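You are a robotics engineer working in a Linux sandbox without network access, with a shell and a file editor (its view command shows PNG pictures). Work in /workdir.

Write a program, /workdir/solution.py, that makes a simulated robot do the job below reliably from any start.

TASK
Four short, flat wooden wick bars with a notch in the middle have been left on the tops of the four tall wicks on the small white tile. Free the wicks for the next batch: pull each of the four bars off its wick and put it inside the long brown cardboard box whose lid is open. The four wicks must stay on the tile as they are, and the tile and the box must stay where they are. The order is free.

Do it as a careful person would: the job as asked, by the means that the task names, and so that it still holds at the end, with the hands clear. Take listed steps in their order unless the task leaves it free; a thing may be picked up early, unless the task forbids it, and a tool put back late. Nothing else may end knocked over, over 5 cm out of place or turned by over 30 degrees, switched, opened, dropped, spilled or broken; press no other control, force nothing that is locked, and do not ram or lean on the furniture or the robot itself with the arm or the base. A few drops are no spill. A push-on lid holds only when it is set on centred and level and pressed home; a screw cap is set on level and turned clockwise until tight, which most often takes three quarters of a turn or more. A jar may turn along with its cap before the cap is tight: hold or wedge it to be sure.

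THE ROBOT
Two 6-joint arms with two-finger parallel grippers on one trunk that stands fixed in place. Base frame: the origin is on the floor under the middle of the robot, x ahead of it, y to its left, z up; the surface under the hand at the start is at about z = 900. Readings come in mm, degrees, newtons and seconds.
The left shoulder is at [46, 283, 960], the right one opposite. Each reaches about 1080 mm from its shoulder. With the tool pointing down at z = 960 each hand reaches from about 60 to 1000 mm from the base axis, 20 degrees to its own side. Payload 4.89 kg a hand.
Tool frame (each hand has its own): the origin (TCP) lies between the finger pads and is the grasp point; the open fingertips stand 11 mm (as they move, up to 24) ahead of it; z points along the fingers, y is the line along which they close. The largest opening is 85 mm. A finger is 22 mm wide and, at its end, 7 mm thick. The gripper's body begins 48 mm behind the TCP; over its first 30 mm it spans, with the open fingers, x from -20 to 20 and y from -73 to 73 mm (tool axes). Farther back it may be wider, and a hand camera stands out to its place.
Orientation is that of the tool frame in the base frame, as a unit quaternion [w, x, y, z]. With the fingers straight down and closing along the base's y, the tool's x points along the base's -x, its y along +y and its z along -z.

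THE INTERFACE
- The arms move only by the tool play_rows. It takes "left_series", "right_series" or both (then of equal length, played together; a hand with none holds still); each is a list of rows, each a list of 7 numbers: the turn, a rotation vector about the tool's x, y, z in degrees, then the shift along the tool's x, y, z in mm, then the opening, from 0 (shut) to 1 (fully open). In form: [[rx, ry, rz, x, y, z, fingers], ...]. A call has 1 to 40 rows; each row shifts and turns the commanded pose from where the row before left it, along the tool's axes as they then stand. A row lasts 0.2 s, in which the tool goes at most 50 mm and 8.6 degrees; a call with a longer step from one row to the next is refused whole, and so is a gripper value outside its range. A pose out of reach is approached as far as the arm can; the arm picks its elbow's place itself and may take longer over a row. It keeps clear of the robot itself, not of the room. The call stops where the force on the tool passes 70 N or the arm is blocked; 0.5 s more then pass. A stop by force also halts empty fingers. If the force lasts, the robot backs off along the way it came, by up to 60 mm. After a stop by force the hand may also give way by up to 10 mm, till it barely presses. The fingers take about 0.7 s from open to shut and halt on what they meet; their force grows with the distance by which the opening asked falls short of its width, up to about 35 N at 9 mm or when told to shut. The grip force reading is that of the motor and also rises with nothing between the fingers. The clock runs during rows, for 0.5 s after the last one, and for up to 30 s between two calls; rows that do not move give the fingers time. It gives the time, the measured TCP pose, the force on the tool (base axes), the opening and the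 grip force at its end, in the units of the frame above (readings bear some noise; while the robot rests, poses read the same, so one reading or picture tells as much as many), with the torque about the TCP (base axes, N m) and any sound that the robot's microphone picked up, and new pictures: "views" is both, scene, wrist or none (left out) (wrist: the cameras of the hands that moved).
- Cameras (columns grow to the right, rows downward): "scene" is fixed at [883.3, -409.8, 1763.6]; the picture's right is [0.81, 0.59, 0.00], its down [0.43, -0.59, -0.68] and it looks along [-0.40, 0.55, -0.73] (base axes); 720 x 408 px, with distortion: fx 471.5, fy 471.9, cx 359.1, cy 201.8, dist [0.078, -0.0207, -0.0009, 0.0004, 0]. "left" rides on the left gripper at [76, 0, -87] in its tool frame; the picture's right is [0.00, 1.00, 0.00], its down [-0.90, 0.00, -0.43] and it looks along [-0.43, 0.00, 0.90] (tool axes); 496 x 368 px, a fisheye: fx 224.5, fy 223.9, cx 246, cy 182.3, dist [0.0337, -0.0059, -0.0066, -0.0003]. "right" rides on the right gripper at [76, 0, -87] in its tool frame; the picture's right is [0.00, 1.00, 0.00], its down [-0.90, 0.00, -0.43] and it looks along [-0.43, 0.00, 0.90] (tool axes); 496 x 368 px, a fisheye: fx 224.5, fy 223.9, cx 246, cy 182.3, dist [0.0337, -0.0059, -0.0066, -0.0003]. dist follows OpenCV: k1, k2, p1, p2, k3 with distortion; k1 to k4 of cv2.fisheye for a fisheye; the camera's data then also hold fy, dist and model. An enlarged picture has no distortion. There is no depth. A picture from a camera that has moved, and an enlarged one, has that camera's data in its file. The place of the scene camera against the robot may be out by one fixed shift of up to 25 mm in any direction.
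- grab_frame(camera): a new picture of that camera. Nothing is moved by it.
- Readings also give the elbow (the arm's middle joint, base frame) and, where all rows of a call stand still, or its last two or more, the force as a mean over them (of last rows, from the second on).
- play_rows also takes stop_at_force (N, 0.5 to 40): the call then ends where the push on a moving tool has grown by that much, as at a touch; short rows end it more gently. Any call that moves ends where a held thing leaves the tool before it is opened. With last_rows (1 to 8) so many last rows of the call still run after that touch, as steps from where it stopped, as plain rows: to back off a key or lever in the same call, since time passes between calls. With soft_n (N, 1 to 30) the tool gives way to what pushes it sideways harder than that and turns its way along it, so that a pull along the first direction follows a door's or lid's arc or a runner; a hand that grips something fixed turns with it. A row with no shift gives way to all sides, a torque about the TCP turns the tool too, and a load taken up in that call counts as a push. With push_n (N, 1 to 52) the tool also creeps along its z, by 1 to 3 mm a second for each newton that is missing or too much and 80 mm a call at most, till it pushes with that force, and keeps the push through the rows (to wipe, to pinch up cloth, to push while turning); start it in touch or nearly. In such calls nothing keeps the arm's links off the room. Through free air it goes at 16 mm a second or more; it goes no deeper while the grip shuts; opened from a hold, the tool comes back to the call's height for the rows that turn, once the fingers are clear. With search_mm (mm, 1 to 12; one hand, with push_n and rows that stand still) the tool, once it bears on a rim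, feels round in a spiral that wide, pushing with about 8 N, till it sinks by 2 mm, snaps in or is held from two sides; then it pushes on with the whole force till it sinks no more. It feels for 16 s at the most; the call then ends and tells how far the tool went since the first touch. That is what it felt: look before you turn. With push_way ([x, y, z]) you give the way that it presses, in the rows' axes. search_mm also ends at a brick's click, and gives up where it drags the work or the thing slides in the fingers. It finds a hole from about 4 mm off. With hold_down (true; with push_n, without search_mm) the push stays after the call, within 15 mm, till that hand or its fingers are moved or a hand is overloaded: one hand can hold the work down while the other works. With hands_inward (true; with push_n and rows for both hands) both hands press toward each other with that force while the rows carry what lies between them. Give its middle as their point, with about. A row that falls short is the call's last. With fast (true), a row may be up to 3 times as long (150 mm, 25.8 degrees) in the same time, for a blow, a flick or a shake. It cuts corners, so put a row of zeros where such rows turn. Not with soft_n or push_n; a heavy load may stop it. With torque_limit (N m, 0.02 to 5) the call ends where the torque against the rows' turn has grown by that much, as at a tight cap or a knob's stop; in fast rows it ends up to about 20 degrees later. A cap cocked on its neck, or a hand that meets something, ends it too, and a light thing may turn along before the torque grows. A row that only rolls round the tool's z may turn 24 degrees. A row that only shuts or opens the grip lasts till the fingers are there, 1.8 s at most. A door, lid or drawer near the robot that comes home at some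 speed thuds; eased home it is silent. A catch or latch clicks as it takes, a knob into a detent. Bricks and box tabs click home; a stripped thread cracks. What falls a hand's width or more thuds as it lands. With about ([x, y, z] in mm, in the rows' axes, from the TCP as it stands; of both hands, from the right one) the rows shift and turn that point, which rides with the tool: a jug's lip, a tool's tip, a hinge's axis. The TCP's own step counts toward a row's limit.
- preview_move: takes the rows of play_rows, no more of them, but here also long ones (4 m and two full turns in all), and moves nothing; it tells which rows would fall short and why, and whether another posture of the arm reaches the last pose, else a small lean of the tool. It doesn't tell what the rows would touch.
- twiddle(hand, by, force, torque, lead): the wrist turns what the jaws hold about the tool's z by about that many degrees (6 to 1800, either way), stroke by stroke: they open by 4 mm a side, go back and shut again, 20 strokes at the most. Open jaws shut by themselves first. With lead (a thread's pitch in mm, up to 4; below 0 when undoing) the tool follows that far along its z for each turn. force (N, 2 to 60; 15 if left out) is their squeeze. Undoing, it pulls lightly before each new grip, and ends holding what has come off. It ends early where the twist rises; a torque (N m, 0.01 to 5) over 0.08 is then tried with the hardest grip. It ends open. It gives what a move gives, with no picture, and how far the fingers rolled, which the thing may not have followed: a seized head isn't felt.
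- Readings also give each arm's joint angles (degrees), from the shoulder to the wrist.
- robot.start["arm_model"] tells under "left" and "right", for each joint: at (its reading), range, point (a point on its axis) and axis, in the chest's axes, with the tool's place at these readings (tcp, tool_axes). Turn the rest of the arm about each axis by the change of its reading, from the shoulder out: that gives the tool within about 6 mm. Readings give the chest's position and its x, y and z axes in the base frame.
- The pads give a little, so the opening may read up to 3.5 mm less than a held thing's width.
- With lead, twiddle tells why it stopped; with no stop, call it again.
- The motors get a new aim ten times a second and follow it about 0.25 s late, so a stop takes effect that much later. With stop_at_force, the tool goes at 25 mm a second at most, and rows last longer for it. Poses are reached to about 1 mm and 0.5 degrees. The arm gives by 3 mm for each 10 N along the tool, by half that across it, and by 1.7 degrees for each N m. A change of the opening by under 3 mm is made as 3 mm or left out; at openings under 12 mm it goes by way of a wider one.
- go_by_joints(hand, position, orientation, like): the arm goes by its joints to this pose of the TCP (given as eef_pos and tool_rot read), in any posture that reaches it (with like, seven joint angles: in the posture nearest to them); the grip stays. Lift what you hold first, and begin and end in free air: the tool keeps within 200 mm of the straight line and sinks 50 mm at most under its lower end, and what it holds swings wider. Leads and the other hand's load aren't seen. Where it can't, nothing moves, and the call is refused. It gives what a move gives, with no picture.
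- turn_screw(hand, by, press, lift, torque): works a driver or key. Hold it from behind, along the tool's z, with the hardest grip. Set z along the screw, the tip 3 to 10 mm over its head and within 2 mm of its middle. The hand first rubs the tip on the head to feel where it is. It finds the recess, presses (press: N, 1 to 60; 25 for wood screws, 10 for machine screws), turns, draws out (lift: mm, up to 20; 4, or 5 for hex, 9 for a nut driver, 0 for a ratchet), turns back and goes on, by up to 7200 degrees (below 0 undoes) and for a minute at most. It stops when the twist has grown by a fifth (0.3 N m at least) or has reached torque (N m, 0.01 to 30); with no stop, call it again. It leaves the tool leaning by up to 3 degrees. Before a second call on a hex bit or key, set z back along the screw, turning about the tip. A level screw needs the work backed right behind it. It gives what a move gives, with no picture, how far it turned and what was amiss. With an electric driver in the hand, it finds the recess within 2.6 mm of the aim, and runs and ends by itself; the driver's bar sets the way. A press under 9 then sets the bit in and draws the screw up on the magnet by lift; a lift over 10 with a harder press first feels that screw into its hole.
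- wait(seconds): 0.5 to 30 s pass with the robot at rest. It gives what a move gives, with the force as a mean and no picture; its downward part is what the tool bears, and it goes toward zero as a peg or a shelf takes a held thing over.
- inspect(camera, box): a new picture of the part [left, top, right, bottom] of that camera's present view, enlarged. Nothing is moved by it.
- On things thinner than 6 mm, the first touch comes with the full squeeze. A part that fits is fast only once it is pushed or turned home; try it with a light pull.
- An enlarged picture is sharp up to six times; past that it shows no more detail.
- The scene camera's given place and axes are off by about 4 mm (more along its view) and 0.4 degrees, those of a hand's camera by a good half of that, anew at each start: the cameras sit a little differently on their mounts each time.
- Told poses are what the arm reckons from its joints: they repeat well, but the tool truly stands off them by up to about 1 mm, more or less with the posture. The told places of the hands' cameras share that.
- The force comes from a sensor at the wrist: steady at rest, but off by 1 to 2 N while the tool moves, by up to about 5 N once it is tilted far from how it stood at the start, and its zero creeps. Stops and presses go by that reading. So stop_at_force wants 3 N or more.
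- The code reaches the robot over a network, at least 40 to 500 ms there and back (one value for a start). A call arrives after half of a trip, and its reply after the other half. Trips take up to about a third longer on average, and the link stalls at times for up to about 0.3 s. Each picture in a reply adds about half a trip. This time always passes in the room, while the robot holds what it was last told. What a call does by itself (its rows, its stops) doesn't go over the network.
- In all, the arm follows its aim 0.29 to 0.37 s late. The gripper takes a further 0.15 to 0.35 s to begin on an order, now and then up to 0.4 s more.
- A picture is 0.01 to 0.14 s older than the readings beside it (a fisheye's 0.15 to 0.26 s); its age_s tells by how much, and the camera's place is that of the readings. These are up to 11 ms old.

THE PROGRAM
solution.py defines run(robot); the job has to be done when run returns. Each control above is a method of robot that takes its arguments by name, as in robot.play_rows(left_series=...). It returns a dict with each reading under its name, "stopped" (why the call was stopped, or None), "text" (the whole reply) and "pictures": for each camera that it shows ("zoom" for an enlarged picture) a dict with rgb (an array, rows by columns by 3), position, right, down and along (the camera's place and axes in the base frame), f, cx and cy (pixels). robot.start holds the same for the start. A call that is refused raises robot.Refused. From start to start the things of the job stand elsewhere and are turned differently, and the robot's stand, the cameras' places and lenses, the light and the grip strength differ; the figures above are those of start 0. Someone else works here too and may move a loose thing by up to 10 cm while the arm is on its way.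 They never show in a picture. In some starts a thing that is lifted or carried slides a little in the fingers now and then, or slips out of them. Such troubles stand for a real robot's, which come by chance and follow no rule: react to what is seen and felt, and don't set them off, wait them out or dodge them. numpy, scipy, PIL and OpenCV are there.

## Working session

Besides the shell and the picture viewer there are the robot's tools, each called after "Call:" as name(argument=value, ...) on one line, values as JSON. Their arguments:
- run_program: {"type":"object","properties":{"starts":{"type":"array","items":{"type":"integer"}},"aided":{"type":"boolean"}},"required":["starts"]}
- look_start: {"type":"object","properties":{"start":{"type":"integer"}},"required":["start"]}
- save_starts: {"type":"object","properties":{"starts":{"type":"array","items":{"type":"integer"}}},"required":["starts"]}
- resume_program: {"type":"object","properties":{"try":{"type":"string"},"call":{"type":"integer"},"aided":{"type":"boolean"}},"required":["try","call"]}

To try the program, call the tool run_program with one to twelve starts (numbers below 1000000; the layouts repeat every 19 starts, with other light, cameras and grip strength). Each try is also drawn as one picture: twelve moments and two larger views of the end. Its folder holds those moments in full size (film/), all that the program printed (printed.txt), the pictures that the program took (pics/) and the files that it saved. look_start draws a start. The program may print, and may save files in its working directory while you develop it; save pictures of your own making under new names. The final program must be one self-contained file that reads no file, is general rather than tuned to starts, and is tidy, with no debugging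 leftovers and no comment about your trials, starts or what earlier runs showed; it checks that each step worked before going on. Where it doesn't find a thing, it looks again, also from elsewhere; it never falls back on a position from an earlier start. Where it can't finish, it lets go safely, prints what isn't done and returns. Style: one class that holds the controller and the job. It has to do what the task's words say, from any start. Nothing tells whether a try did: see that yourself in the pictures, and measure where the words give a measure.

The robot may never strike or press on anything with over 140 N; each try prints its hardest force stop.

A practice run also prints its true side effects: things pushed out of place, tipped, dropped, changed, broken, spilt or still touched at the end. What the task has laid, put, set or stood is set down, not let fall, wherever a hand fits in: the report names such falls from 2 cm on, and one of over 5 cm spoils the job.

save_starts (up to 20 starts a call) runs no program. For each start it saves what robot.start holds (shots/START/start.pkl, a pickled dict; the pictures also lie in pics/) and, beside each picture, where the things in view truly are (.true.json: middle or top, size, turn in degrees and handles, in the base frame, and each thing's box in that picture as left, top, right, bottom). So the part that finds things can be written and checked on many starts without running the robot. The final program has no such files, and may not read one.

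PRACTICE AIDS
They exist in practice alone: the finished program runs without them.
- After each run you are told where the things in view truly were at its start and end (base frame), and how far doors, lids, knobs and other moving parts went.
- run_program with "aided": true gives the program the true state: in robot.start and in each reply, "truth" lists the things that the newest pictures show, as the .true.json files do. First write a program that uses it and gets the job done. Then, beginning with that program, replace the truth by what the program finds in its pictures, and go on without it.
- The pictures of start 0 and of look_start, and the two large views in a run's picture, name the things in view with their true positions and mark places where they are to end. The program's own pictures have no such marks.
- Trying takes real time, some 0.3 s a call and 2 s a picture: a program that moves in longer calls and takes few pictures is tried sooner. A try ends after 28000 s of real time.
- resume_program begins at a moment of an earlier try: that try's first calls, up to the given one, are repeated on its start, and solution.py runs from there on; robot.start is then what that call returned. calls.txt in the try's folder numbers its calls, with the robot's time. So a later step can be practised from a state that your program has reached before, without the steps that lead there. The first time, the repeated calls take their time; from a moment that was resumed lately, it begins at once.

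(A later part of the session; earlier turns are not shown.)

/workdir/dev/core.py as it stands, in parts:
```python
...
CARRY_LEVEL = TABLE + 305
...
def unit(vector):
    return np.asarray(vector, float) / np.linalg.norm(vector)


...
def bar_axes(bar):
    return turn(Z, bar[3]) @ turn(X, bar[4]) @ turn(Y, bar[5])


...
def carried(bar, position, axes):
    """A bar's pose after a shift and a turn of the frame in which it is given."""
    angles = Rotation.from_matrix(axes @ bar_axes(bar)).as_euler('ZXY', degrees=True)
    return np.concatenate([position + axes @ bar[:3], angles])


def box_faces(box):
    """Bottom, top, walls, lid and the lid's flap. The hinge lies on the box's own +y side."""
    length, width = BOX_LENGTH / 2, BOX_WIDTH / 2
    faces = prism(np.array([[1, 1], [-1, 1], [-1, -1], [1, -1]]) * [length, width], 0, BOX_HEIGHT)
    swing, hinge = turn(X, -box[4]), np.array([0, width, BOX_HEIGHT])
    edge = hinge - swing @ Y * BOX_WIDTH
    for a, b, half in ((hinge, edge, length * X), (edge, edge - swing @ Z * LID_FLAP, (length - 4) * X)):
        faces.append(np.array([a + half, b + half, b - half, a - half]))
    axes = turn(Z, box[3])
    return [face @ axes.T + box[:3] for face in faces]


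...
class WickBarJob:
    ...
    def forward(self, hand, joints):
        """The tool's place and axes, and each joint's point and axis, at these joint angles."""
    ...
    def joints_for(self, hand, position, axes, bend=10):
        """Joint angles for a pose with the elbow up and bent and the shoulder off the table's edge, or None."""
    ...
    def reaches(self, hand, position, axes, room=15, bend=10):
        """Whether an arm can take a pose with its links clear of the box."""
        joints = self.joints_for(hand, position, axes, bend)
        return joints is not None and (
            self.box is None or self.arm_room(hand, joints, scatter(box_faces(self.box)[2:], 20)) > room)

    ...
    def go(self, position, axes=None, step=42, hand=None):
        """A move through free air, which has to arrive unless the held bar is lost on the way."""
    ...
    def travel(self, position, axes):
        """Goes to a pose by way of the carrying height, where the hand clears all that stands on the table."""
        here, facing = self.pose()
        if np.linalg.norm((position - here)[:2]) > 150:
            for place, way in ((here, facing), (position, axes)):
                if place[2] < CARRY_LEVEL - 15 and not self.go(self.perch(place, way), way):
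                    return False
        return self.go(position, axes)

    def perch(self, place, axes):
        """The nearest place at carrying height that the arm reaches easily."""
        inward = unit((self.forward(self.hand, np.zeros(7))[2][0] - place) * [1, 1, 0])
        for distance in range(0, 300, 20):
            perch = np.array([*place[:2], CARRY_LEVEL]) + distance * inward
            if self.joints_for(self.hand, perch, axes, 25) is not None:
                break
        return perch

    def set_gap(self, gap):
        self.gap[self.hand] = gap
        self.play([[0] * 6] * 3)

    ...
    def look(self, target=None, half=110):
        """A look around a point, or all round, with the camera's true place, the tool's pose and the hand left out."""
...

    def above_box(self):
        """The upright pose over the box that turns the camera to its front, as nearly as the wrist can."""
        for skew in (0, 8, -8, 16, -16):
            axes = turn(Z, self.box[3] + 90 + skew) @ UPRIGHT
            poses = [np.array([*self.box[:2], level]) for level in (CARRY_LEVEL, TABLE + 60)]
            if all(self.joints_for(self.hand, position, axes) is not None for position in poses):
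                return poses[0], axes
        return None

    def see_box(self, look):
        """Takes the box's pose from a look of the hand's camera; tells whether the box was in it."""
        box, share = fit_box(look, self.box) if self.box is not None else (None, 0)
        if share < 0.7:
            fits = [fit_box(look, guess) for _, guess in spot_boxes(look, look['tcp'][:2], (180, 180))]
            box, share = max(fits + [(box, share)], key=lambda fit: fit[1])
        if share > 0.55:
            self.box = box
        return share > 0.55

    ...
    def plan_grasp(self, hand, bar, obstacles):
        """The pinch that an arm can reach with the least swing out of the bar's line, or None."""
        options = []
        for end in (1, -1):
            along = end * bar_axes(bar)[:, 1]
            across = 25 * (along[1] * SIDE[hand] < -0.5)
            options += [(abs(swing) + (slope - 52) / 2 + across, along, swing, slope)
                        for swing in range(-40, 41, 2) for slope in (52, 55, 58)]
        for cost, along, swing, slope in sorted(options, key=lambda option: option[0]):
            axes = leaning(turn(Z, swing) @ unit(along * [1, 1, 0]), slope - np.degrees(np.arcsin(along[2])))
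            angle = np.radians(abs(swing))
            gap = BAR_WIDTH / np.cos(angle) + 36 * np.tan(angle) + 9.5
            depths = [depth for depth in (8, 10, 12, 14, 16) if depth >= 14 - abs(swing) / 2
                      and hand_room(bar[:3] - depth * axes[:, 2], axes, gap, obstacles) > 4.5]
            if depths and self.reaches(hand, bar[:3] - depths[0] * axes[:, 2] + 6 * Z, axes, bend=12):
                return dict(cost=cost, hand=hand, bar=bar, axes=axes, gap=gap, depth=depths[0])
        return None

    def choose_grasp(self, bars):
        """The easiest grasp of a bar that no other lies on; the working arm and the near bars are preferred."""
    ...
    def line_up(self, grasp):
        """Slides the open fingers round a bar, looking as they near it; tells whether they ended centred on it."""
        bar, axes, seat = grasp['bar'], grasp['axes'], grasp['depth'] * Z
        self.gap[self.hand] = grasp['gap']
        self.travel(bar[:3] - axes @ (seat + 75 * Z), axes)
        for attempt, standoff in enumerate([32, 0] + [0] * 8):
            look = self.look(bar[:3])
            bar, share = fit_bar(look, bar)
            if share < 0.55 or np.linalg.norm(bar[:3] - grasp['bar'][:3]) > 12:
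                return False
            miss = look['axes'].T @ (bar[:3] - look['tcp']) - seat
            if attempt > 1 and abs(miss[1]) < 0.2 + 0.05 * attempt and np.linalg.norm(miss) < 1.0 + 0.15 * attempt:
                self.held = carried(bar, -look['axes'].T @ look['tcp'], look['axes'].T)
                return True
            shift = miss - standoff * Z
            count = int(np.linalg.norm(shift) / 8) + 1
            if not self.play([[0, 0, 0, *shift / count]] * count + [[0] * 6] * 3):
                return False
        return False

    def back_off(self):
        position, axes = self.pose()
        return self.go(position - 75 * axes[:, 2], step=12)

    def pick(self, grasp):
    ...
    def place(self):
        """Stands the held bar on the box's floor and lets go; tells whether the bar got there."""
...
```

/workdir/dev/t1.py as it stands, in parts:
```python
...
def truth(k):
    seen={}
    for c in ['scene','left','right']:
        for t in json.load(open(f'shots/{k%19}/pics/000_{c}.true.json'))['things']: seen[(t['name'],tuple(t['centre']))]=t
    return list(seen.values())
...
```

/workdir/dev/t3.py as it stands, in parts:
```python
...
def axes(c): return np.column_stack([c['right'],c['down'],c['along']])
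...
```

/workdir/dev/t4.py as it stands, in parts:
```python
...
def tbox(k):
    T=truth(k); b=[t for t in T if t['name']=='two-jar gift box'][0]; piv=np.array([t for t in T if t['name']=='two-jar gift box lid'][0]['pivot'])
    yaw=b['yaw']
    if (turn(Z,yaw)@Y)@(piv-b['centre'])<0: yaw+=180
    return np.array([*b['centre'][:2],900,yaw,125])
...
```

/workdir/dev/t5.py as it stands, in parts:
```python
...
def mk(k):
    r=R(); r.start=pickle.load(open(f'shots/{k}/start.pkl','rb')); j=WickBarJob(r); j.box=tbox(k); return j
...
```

```bash
cd /workdir && ls runs | tail -20; cat runs/013_start30/verbose.txt; cat runs/013_start30/printed.txt; tail -12 runs/013_start30/calls.txt | cut -c1-250
cat > dev/t6.py <<'EOF'
import sys; sys.path.insert(0,'dev')
from t5 import *
for k in range(19):
    j=mk(k); T=sorted([t for t in truth(k) if t['name']=='wooden wick bar'],key=lambda t:t['centre'][0])
    bars=[np.array([*t['centre'],0,t['tilt'],0.]) for t in T]; j.wicks=[b[:3] for b in bars]; j.hand='left'; out=[]
    while bars:
        g=j.choose_grasp(bars)
        if g is None: out.append('NONE'); break
        j.hand=g['hand']; bars=[b for b in bars if b is not g['bar']]
        p=g['bar'][:3]-g['axes'][:,2]*g['depth']
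        qs=[j.joints_for(j.hand,p-s*g['axes'][:,2]+6*Z,g['axes'],0) for s in (0,35,75)]
        out.append(f"{j.hand[0]}{g['bar'][:2].astype(int)} c{g['cost']} z{g['axes'][:2,2].round(1)} q4 "+','.join('X' if q is None else f'{q[3]:.0f}' for q in qs))
    print(k,' | '.join(out))
EOF
python3 dev/t6.py
```

```text
004_start0
005_start0
006_start0
007_start3
008_start3
009_start0
010_start1
010_start11
010_start13
010_start16
010_start17
010_start6
011_start0
012_start0
013_start21
013_start22
013_start25
013_start30
013_start33
013_start36
  seebox True [485.6 117.2 899.9  86.9 124. ]
box [485.6 117.2 899.9  86.9 124. ] 11.4
bars 4 left [-1.1  1.2 -0.6] 19.5 [[916, 266, 1058, 4], [909, 161, 1059, 4], [971, 173, 1057, 5], [965, 267, 1058, 5]]
 grasp left [909. 161.] cost 0.0 True [-0.5 -0.3 13.8] q4 28.5 t 31.9
pick [909. 161.] 0.0 True 18.1
  held True [  0.1  -0.1  13.6  90.1 -51.2 178.4]
  seebox True [485.6 119.3 899.1  86.8 121.7]
  release at [491.1 130.5 964.2] 60.6
Stopped: the left arm did not get through: None
1 of 4 bars are in the box.
23 48.1 s play_rows
24 48.2 s inspect
25 49.8 s play_rows
26 51.5 s play_rows
27 57.7 s play_rows
28 60.6 s play_rows
29 62.4 s play_rows
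30 66.1 s play_rows
31 74.8 s play_rows
32 76.3 s play_rows
33 77.3 s play_rows
34 78.3 s play_rows
0 l[810  11] c0.0 z[-0.  -0.7] q4 56,55,53 | l[815 117] c0.0 z[-0.  -0.7] q4 60,57,54 | l[871  24] c0.0 z[-0.  -0.7] q4 35,33,29 | l[865 119] c0.0 z[-0.  -0.7] q4 45,42,37
1 l[810 -39] c0.0 z[-0.  -0.7] q4 52,51,50 | l[815  67] c0.0 z[-0.  -0.7] q4 58,56,54 | l[871 -26] c0.0 z[-0.  -0.7] q4 29,27,24 | l[865  69] c0.0 z[-0.  -0.7] q4 42,40,36
2 l[860 -39] c0.0 z[-0.  -0.7] q4 34,34,32 | l[865  67] c0.0 z[-0.  -0.7] q4 43,41,37 | l[921 -26] c7.0 z[ 0.1 -0.8] q4 13,15,14 | l[915  69] c0.0 z[-0.  -0.7] q4 17,11,X
3 l[910 -39] c5.0 z[ 0.  -0.8] q4 17,18,18 | l[915  67] c0.0 z[-0.  -0.7] q4 18,12,X | r[971 -26] c14.0 z[0.2 0.8] q4 22,28,32 | l[965  69] c13.0 z[ 0.1 -0.8] q4 15,17,18
4 l[810  61] c0.0 z[-0.  -0.7] q4 59,57,54 | l[815 167] c0.0 z[-0.  -0.7] q4 60,57,53 | l[871  74] c0.0 z[-0.  -0.7] q4 39,36,32 | l[865 169] c0.0 z[-0.  -0.7] q4 45,42,36
5 l[810 111] c0.0 z[-0.  -0.7] q4 61,58,55 | l[815 217] c0.0 z[-0.  -0.7] q4 60,56,51 | l[871 124] c0.0 z[-0.  -0.7] q4 42,38,33 | l[865 219] c0.0 z[-0.  -0.7] q4 45,41,34
6 l[910  11] c1.5 z[-0.  -0.8] q4 16,14,4 | l[915 117] c0.0 z[-0.  -0.7] q4 22,16,X | l[971  24] c19.0 z[ 0.2 -0.7] q4 13,20,24 | l[965 119] c11.0 z[ 0.1 -0.8] q4 14,13,8
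7 l[860  11] c0.0 z[-0.  -0.7] q4 40,39,36 | l[865 117] c0.0 z[-0.  -0.7] q4 45,42,38 | l[921  24] c4.0 z[ 0.  -0.7] q4 13,10,X | l[915 119] c0.0 z[-0.  -0.7] q4 21,15,X
8 l[810  61] c0.0 z[-0.  -0.7] q4 59,57,54 | l[815 167] c0.0 z[-0.  -0.7] q4 60,57,53 | l[871  74] c0.0 z[-0.  -0.7] q4 39,36,32 | l[865 169] c0.0 z[-0.  -0.7] q4 45,42,36
9 l[810 111] c0.0 z[-0.  -0.7] q4 61,58,55 | l[815 217] c0.0 z[-0.  -0.7] q4 60,56,52 | l[871 124] c0.0 z[-0.  -0.7] q4 42,38,33 | l[865 219] c0.0 z[-0.  -0.7] q4 45,41,34
10 l[810  61] c0.0 z[-0.  -0.7] q4 59,57,54 | l[815 167] c0.0 z[-0.  -0.7] q4 60,57,53 | l[871  74] c0.0 z[-0.  -0.7] q4 39,36,32 | l[865 169] c0.0 z[-0.  -0.7] q4 45,42,36
11 l[910 161] c0.0 z[-0.  -0.7] q4 26,20,4 | l[915 267] c0.0 z[-0.  -0.7] q4 20,5,X | l[971 174] c13.0 z[ 0.1 -0.8] q4 16,13,5 | l[965 269] c10.0 z[ 0.1 -0.7] q4 13,X,X
12 l[860 111] c0.0 z[-0.  -0.7] q4 46,43,39 | l[865 217] c0.0 z[-0.  -0.7] q4 45,41,34 | l[921 124] c0.0 z[-0.  -0.7] q4 14,X,X | l[915 219] c0.0 z[-0.  -0.7] q4 22,12,X
13 l[810 -39] c0.0 z[-0.  -0.7] q4 52,51,50 | l[815  67] c0.0 z[-0.  -0.7] q4 58,56,54 | l[871 -26] c0.0 z[-0.  -0.7] q4 29,27,24 | l[865  69] c0.0 z[-0.  -0.7] q4 42,40,36
14 l[810 161] c0.0 z[-0.  -0.7] q4 61,58,54 | l[815 267] c0.0 z[-0.  -0.7] q4 59,54,49 | l[871 174] c0.0 z[-0.  -0.7] q4 42,38,32 | l[865 269] c0.0 z[-0.  -0.7] q4 43,38,30
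15 l[810 111] c0.0 z[-0.  -0.7] q4 61,58,55 | l[815 217] c0.0 z[-0.  -0.7] q4 60,56,51 | l[871 124] c0.0 z[-0.  -0.7] q4 41,38,33 | l[865 219] c0.0 z[-0.  -0.7] q4 45,41,34
16 l[810  61] c0.0 z[-0.  -0.7] q4 59,57,54 | l[815 167] c0.0 z[-0.  -0.7] q4 60,57,53 | l[871  74] c0.0 z[-0.  -0.7] q4 39,36,32 | l[865 169] c0.0 z[-0.  -0.7] q4 45,42,36
17 l[910  61] c0.0 z[-0.  -0.7] q4 20,15,X | l[915 167] c0.0 z[-0.  -0.7] q4 24,17,X | l[971  74] c15.0 z[ 0.2 -0.8] q4 13,15,16 | l[965 169] c9.5 z[ 0.1 -0.8] q4 12,6,X
18 l[860 111] c0.0 z[-0.  -0.7] q4 46,43,39 | l[865 217] c0.0 z[-0.  -0.7] q4 45,41,35 | l[921 124] c0.0 z[-0.  -0.7] q4 14,X,X | l[915 219] c0.0 z[-0.  -0.7] q4 23,13,X
```

```bash
cd /workdir && grep -h grasp runs/013_start2[125]/verbose.txt runs/013_start36/verbose.txt; ls runs/013_start30 runs/013_start30/pics | head -30; python3 - <<'EOF'
import pickle
s=pickle.load(open('shots/11/start.pkl','rb'))
import json
print(json.dumps(s['arm_model']['left']))
print([k for k in s])
EOF
cat shots/11/pics/*scene*.true.json | head -c 3000
```

```text
 grasp left [860. -40.] cost 0.0 True [ 0.1  0.1 13.5] q4 36.5 t 37.4
 grasp left [865.  66.] cost 0.0 True [-0.1  0.2 14.1] q4 43.7 t 86.8
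 grasp left [922. -28.] cost 7.0 True [-0.1 -0.3 12.4] q4 19.9 t 136.3
 grasp left [916.  68.] cost 0.0 True [-0.1 -0.  14.2] q4 19.3 t 184.8
 grasp left [910. -38.] cost 3.0 True [-0.1 -0.2 14.3] q4 16.7 t 31.9
 grasp left [915.  68.] cost 0.0 True [-0.4  0.  13.7] q4 22.1 t 81.2
 grasp left [971. -27.] cost 23.0 True [-0.1  0.3  8.4] q4 16.6 t 129.2
 grasp left [965.  69.] cost 11.0 True [-0.6  0.3 10.5] q4 15.8 t 176.6
 grasp left [911.  11.] cost 1.5 True [-0.   0.3 14.3] q4 19.2 t 34.3
 grasp left [916. 116.] cost 0.0 True [ 0.3 -0.2 13.6] q4 24.4 t 83.5
 grasp left [973.  22.] cost 19.0 True [-0.1  0.2  7.9] q4 20.3 t 132.4
 grasp left [968. 119.] cost 11.0 True [ 0.1 -0.1 10.2] q4 17.0 t 182.3
 grasp left [910.  62.] cost 0.0 True [ 0.1  0.3 14.4] q4 22.0 t 28.4
 grasp left [916. 166.] cost 0.0 True [ 0.4 -0.3 14.3] q4 26.0 t 79.3
 grasp left [972.  73.] cost 15.0 True [0.6 0.2 8.2] q4 19.0 t 132.2
 grasp left [966. 168.] cost 9.5 True [ 0.5 -0.1 10. ] q4 17.6 t 181.1
runs/013_start30:
calls.txt
film
film.png
pics
printed.txt
solution.py
verbose.txt

runs/013_start30/pics:
000_left.json
000_left.png
000_right.json
000_right.png
000_scene.json
000_scene.png
004_zoom.json
004_zoom.png
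009_zoom.json
009_zoom.png
010_zoom.json
010_zoom.png
013_zoom.json
013_zoom.png
015_zoom.json
015_zoom.png
018_zoom.json
018_zoom.png
020_zoom.json
020_zoom.png
{"at": [-7.54, -12.58, 0.0, 81.85, 69.27, 90.01, -7.59], "range": [[-170.0, 170.0], [-95.0, 112.0], [0.0, 0.0], [2.0, 164.0], [-66.0, 273.0], [-170.0, 170.0], [-175.0, 175.0]], "point": [[60.0, 420.0, 0.0], [78.1, 283.2, 0.0], [78.1, 283.2, 0.0], [-30.8, 400.9, 414.8], [332.6, 449.0, 553.5], [349.3, 323.1, 553.5], [448.4, 336.2, 453.5]], "axis": [[0.0, 0.0, -1.0], [-0.1312, 0.9914, 0.0], [0.0, 0.0, 0.0], [-0.1312, 0.9914, 0.0], [0.1312, -0.9914, 0.0], [0.9914, 0.1312, -0.0001], [0.0001, -0.0002, 1.0]], "slides": [false, false, false, false, false, false, false], "tcp": [448.4, 336.3, 311.5], "tool_axes": [[-1.0, 0.0009, 0.0001], [0.0009, 1.0, 0.0002], [-0.0001, 0.0002, -1.0]]}
['stopped', 'text', 'clock', 'left_eef_pos', 'left_tool_rot', 'left_force', 'left_torque', 'left_finger_gap', 'left_gripper_force', 'left_joint angles', 'left_elbow', 'right_eef_pos', 'right_tool_rot', 'right_force', 'right_torque', 'right_finger_gap', 'right_gripper_force', 'right_joint angles', 'right_elbow', 'chest position', 'chest axes', 'pictures', 'arm_model']
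{"time_s": 0.0, "things": [{"name": "wooden wick bar", "centre": [910.0, 161.0, 1058.0], "size": [110.0, 18.0, 3.0], "yaw": -90.0, "tilt": 5, "foot_top_z": [1052.0, 1064.0], "box": [376, 302, 430, 339]}, {"name": "two-jar gift box", "centre": [487.0, 120.0, 969.0], "size": [190.0, 100.0, 138.0], "yaw": 87.0, "tilt": 0, "foot_top_z": [900.0, 1038.0], "box": [256, 158, 342, 241]}, {"name": "wooden wick bar", "centre": [971.0, 174.0, 1058.0], "size": [110.0, 18.0, 3.0], "yaw": -90.0, "tilt": 7, "foot_top_z": [1051.0, 1065.0], "box": [398, 326, 455, 366]}, {"name": "wooden wick bar", "centre": [915.0, 267.0, 1058.0], "size": [110.0, 18.0, 3.0], "yaw": -90.0, "tilt": 4, "foot_top_z": [1053.0, 1064.0], "box": [426, 281, 475, 316]}, {"name": "wooden wick bar", "centre": [965.0, 269.0, 1058.0], "size": [110.0, 18.0, 3.0], "yaw": -90.0, "tilt": 5, "foot_top_z": [1052.0, 1064.0], "box": [439, 301, 493, 333]}, {"name": "two-jar gift box lid", "centre": [407.0, 124.0, 1083.0], "handles": [[380.0, 125.0, 1120.0]], "moves": "turns", "axis": [-0.05, -1.0, 0.0], "pivot": [437.0, 122.0, 1039.0], "now": 125.0, "shut_open": [0.0, 125.0], "box": [241, 120, 326, 182]}, {"name": "lighter button", "centre": [585.0, 92.0, 923.0], "moves": "slides", "axis": [0.0, 0.0, -1.0], "now": -0.0, "shut_open": [0.0, 4.0], "box": [304, 239, 313, 246]}, {"name": "candle snuffer", "centre": [585.0, 360.0, 920.0], "size": [232.0, 22.0, 38.0], "yaw": -90.0, "tilt": 0, "foot_top_z": [900.0, 939.0], "box": [360, 189, 432, 217]}, {"name": "snuffer bell", "centre": [585.0, 240.0, 914.0], "moves": "turns", "axis": [1.0, 0.0, 0.0], "pivot": [585.0, 240.0, 936.0], "now": 0.2, "shut_open": [0.0, 85.0], "box": [354, 215, 365, 228]}, {"name": "long candle lighter", "centre": [585.0, 59.0, 910.0], "size": [238.0, 28.0, 20.0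], "yaw": -90.0, "tilt": 0, "foot_top_z": [900.0, 920.0], "box": [252, 227, 340, 271]}, {"name": "gold jar lid", "centre": [606.0, -188.0, 908.0], "size": [74.0, 73.0, 16.0], "yaw": -90.0, "tilt": 0, "foot_top_z": [900.0, 916.0], "box": [186, 285, 221, 318]}, {"name": "small gift box lid", "centre": [697.0, 475.0, 949.0], "handles": [[664.0, 475.0, 949.0]], "moves": "turns", "axis": [0.0, 1.0, 0.0], "pivot": [738.0, 475.0, 949.0], "now": -0.0, "shut_open": [0.0, 125.0], "box": [438, 195, 478, 227]}]}
```

View /workdir/runs/013_start30/pics/000_scene.png

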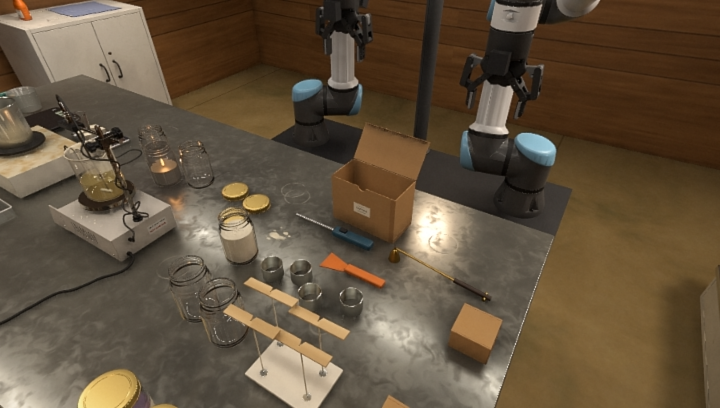

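```bash
cd /workdir && python3 - <<'EOF'
import sys; sys.path.insert(0,'dev')
from t4 import truth,tbox
import numpy as np
for k in range(19):
    T=truth(k)
    print(k, tbox(k)[[0,1,3]].round(), '; '.join(f"{t['name'][:9]} {int(t['centre'][0])},{int(t['centre'][1])} h{int(t['foot_top_z'][1]-900)}" for t in T if 'size' in t and t['name'] not in ('wooden wick bar','two-jar gift box')))
EOF
```

```text
0 [303.  25. -88.] candle sn 485,210 h39; small gif 600,325 h48; plastic w 575,30 h12; candle ti 662,80 h36; long cand 485,-91 h20; tabbed wi 815,117 h157
1 [ 333.  -61. -156.] candle sn 485,160 h39; small gif 600,275 h48; long cand 485,-141 h20; candle ti 662,30 h36; plastic w 575,-20 h12; tabbed wi 815,67 h157
2 [371. -59. 153.] gold jar  556,-388 h16; plain jar 720,-280 h128; long cand 535,-141 h20; gold jar  635,-400 h16; gold jar  545,-480 h16; candle ti 728,-175 h36; candle ti 702,-112 h36
3 [ 458. -225.  -69.] candle sn 585,160 h39; gold jar  606,-388 h16; long cand 585,-141 h20; plain jar 770,-280 h128; gold jar  685,-400 h16; gold jar  595,-480 h16; small gif 700,275 h48
4 [ 370. -100.   79.] candle sn 485,260 h39
5 [289.  73. 176.] gold jar  506,-238 h16; plain jar 670,-130 h128; gold jar  585,-250 h16; long cand 485,9 h20; candle sn 485,310 h39; gold jar  495,-330 h16
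6 [421.  34. 138.] long cand 585,-91 h20; gold jar  606,-338 h16; plain jar 770,-230 h128; plastic w 675,30 h12; candle ti 752,-62 h36; gold jar  685,-350 h16
7 [ 363.  -84. -173.] long cand 535,-91 h20; candle sn 535,210 h39
8 [ 321. -110.  180.] candle sn 485,260 h39; small gif 600,375 h48; plastic w 575,80 h12; candle ti 662,130 h36; long cand 485,-41 h20; gold jar  506,-288 h16; tabbed wi 815,167 h157
9 [ 328.  -66. -148.] long cand 485,9 h20; candle sn 485,310 h39; gold jar  506,-238 h16; plain jar 670,-130 h128; gold jar  585,-250 h16; candle ti 652,38 h36; plastic w 575,130 h12
10 [337.  51. 139.] candle sn 485,260 h39; small gif 600,375 h48; long cand 485,-41 h20; plastic w 575,80 h12; candle ti 662,130 h36; gold jar  506,-288 h16
11 [487. 120.  87.] candle sn 585,360 h39; long cand 585,59 h20; gold jar  606,-188 h16
12 [399. -46.  66.] long cand 535,9 h20; candle sn 535,310 h39; gold jar  556,-238 h16; plastic w 625,130 h12; gold jar  545,-330 h16; gold jar  635,-250 h16; plain jar 720,-130 h128
13 [329. -23. -78.] candle sn 485,160 h39; small gif 600,275 h48; long cand 485,-141 h20; plain jar 670,-280 h128; candle ti 652,-112 h36; plastic w 575,-20 h12; gold jar  506,-388 h16
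14 [321. -97. -93.] gold jar  506,-188 h16; long cand 485,59 h20; candle sn 485,360 h39; plain jar 670,-80 h128; gold jar  585,-200 h16; gold jar  495,-280 h16; small gif 600,475 h48
15 [360. -44.  51.] long cand 485,9 h20; gold jar  506,-238 h16; candle sn 485,310 h39; plastic w 575,130 h12; plain jar 670,-130 h128; gold jar  585,-250 h16; gold jar  495,-330 h16
16 [ 358.   -5. -119.] long cand 485,-41 h20; gold jar  506,-288 h16; candle sn 485,260 h39; plain jar 670,-180 h128
17 [408. -91. 118.] long cand 585,-41 h20; candle sn 585,260 h39; gold jar  606,-288 h16
18 [ 382.    2. -174.] long cand 535,9 h20; gold jar  556,-238 h16; plain jar 720,-130 h128; gold jar  545,-330 h16; gold jar  635,-250 h16
```

```bash
cd /workdir && cp dev/core.py dev/core_v1.py && python3 - <<'EOF'
import re
s=open('dev/core.py').read()
def rep(a,b):
    global s
    assert s.count(a)==1,(s.count(a),a)
    s=s.replace(a,b)
rep('''def box_faces(box):''','''def pinched(bar):
    """A bar's pose in the tool frame once the pads have set it square between them."""
    across, along = np.sign(bar_axes(bar)[1, 0]) * Y, unit(bar_axes(bar)[:, 1] * [1, 0, 1])
    return carried(np.zeros(6), bar[:3] * [1, 0, 1], np.column_stack([across, along, np.cross(across, along)]))


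def box_faces(box):''')
a=s.index('    def perch(self'); b=s.index('    def set_gap(')
s=s[:a]+'''    def within_reach(self, place, axes, bend):
        """The nearest place toward the shoulder, at the same height, that the arm reaches with its elbow so bent."""
        inward = unit((self.forward(self.hand, np.zeros(7))[2][0] - place) * [1, 1, 0])
        for distance in (*range(0, 40, 4), *range(40, 300, 20)):
            if self.joints_for(self.hand, place + distance * inward, axes, bend) is not None:
                return place + distance * inward
        return place

'''+s[b:]
rep('''                if place[2] < CARRY_LEVEL - 15 and not self.go(self.perch(place, way), way):
''','''                perch = self.within_reach(np.array([*place[:2], CARRY_LEVEL]), way, 25)
                if place[2] < CARRY_LEVEL - 15 and not self.go(perch, way):
''')
rep('''            if depths and self.reaches(hand, bar[:3] - depths[0] * axes[:, 2] + 6 * Z, axes, bend=12):
''','''            if depths and all(self.reaches(hand, bar[:3] - (depths[0] + back) * axes[:, 2] + 6 * Z, axes, 25, bend)
                              for back, bend in ((0, 12), (32, 5))):
''')
rep('''        self.travel(bar[:3] - axes @ (seat + 75 * Z), axes)
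''','''        self.travel(self.within_reach(bar[:3] - axes @ (seat + 75 * Z), axes, 10), axes)
''')
rep('''                self.held = carried(bar, -look['axes'].T @ look['tcp'], look['axes'].T)
                return True
''','''                self.held = pinched(carried(bar, -look['axes'].T @ look['tcp'], look['axes'].T))
                return True
''')
rep('''        return self.go(position - 75 * axes[:, 2], step=12)
''','''        return all(self.go(self.within_reach(position - distance * axes[:, 2], axes, bend), axes, step=12)
                   for distance, bend in ((32, 2.5), (75, 10)))
''')
a=s.index('    def above_box(self'); b=s.index('    def see_box(')
s=s[:a]+s[b:]
open('dev/core.py','w').write(s)
EOF
python3 dev/t6.py | awk '$1==2||$1==3||$1==6||$1==7||$1==11||$1==12||$1==17||$1==18'; cat dev/core.py dev/tail.py > solution.py
```

```text
2 l[860 -39] c0.0 z[-0.  -0.7] q4 34,34,32 | l[865  67] c0.0 z[-0.  -0.7] q4 43,41,37 | l[921 -26] c7.0 z[ 0.1 -0.8] q4 13,15,14 | l[915  69] c0.0 z[-0.  -0.7] q4 17,11,X
3 l[910 -39] c5.0 z[ 0.  -0.8] q4 17,18,18 | l[915  67] c0.0 z[-0.  -0.7] q4 18,12,X | l[971 -26] c25.0 z[ 0.3 -0.7] q4 13,23,30 | l[965  69] c13.0 z[ 0.1 -0.8] q4 15,17,18
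6 l[910  11] c1.5 z[-0.  -0.8] q4 16,14,4 | l[915 117] c0.0 z[-0.  -0.7] q4 22,16,X | l[971  24] c19.0 z[ 0.2 -0.7] q4 13,20,24 | l[965 119] c11.0 z[ 0.1 -0.8] q4 14,13,8
7 l[860  11] c0.0 z[-0.  -0.7] q4 40,39,36 | l[865 117] c0.0 z[-0.  -0.7] q4 45,42,38 | l[921  24] c4.0 z[ 0.  -0.7] q4 13,10,X | l[915 119] c0.0 z[-0.  -0.7] q4 21,15,X
11 l[910 161] c0.0 z[-0.  -0.7] q4 26,20,4 | l[915 267] c0.0 z[-0.  -0.7] q4 20,5,X | l[971 174] c13.0 z[ 0.1 -0.8] q4 16,13,5 | l[965 269] c11.5 z[ 0.1 -0.8] q4 17,10,X
12 l[860 111] c0.0 z[-0.  -0.7] q4 46,43,39 | l[865 217] c0.0 z[-0.  -0.7] q4 45,41,34 | l[921 124] c1.5 z[-0.  -0.7] q4 18,9,X | l[915 219] c0.0 z[-0.  -0.7] q4 22,12,X
17 l[910  61] c0.0 z[-0.  -0.7] q4 20,15,X | l[915 167] c0.0 z[-0.  -0.7] q4 24,17,X | l[971  74] c15.0 z[ 0.2 -0.8] q4 13,15,16 | l[965 169] c9.5 z[ 0.1 -0.8] q4 12,6,X
18 l[860 111] c0.0 z[-0.  -0.7] q4 46,43,39 | l[865 217] c0.0 z[-0.  -0.7] q4 45,41,35 | l[921 124] c1.5 z[-0.  -0.7] q4 18,10,X | l[915 219] c0.0 z[-0.  -0.7] q4 23,13,X
```

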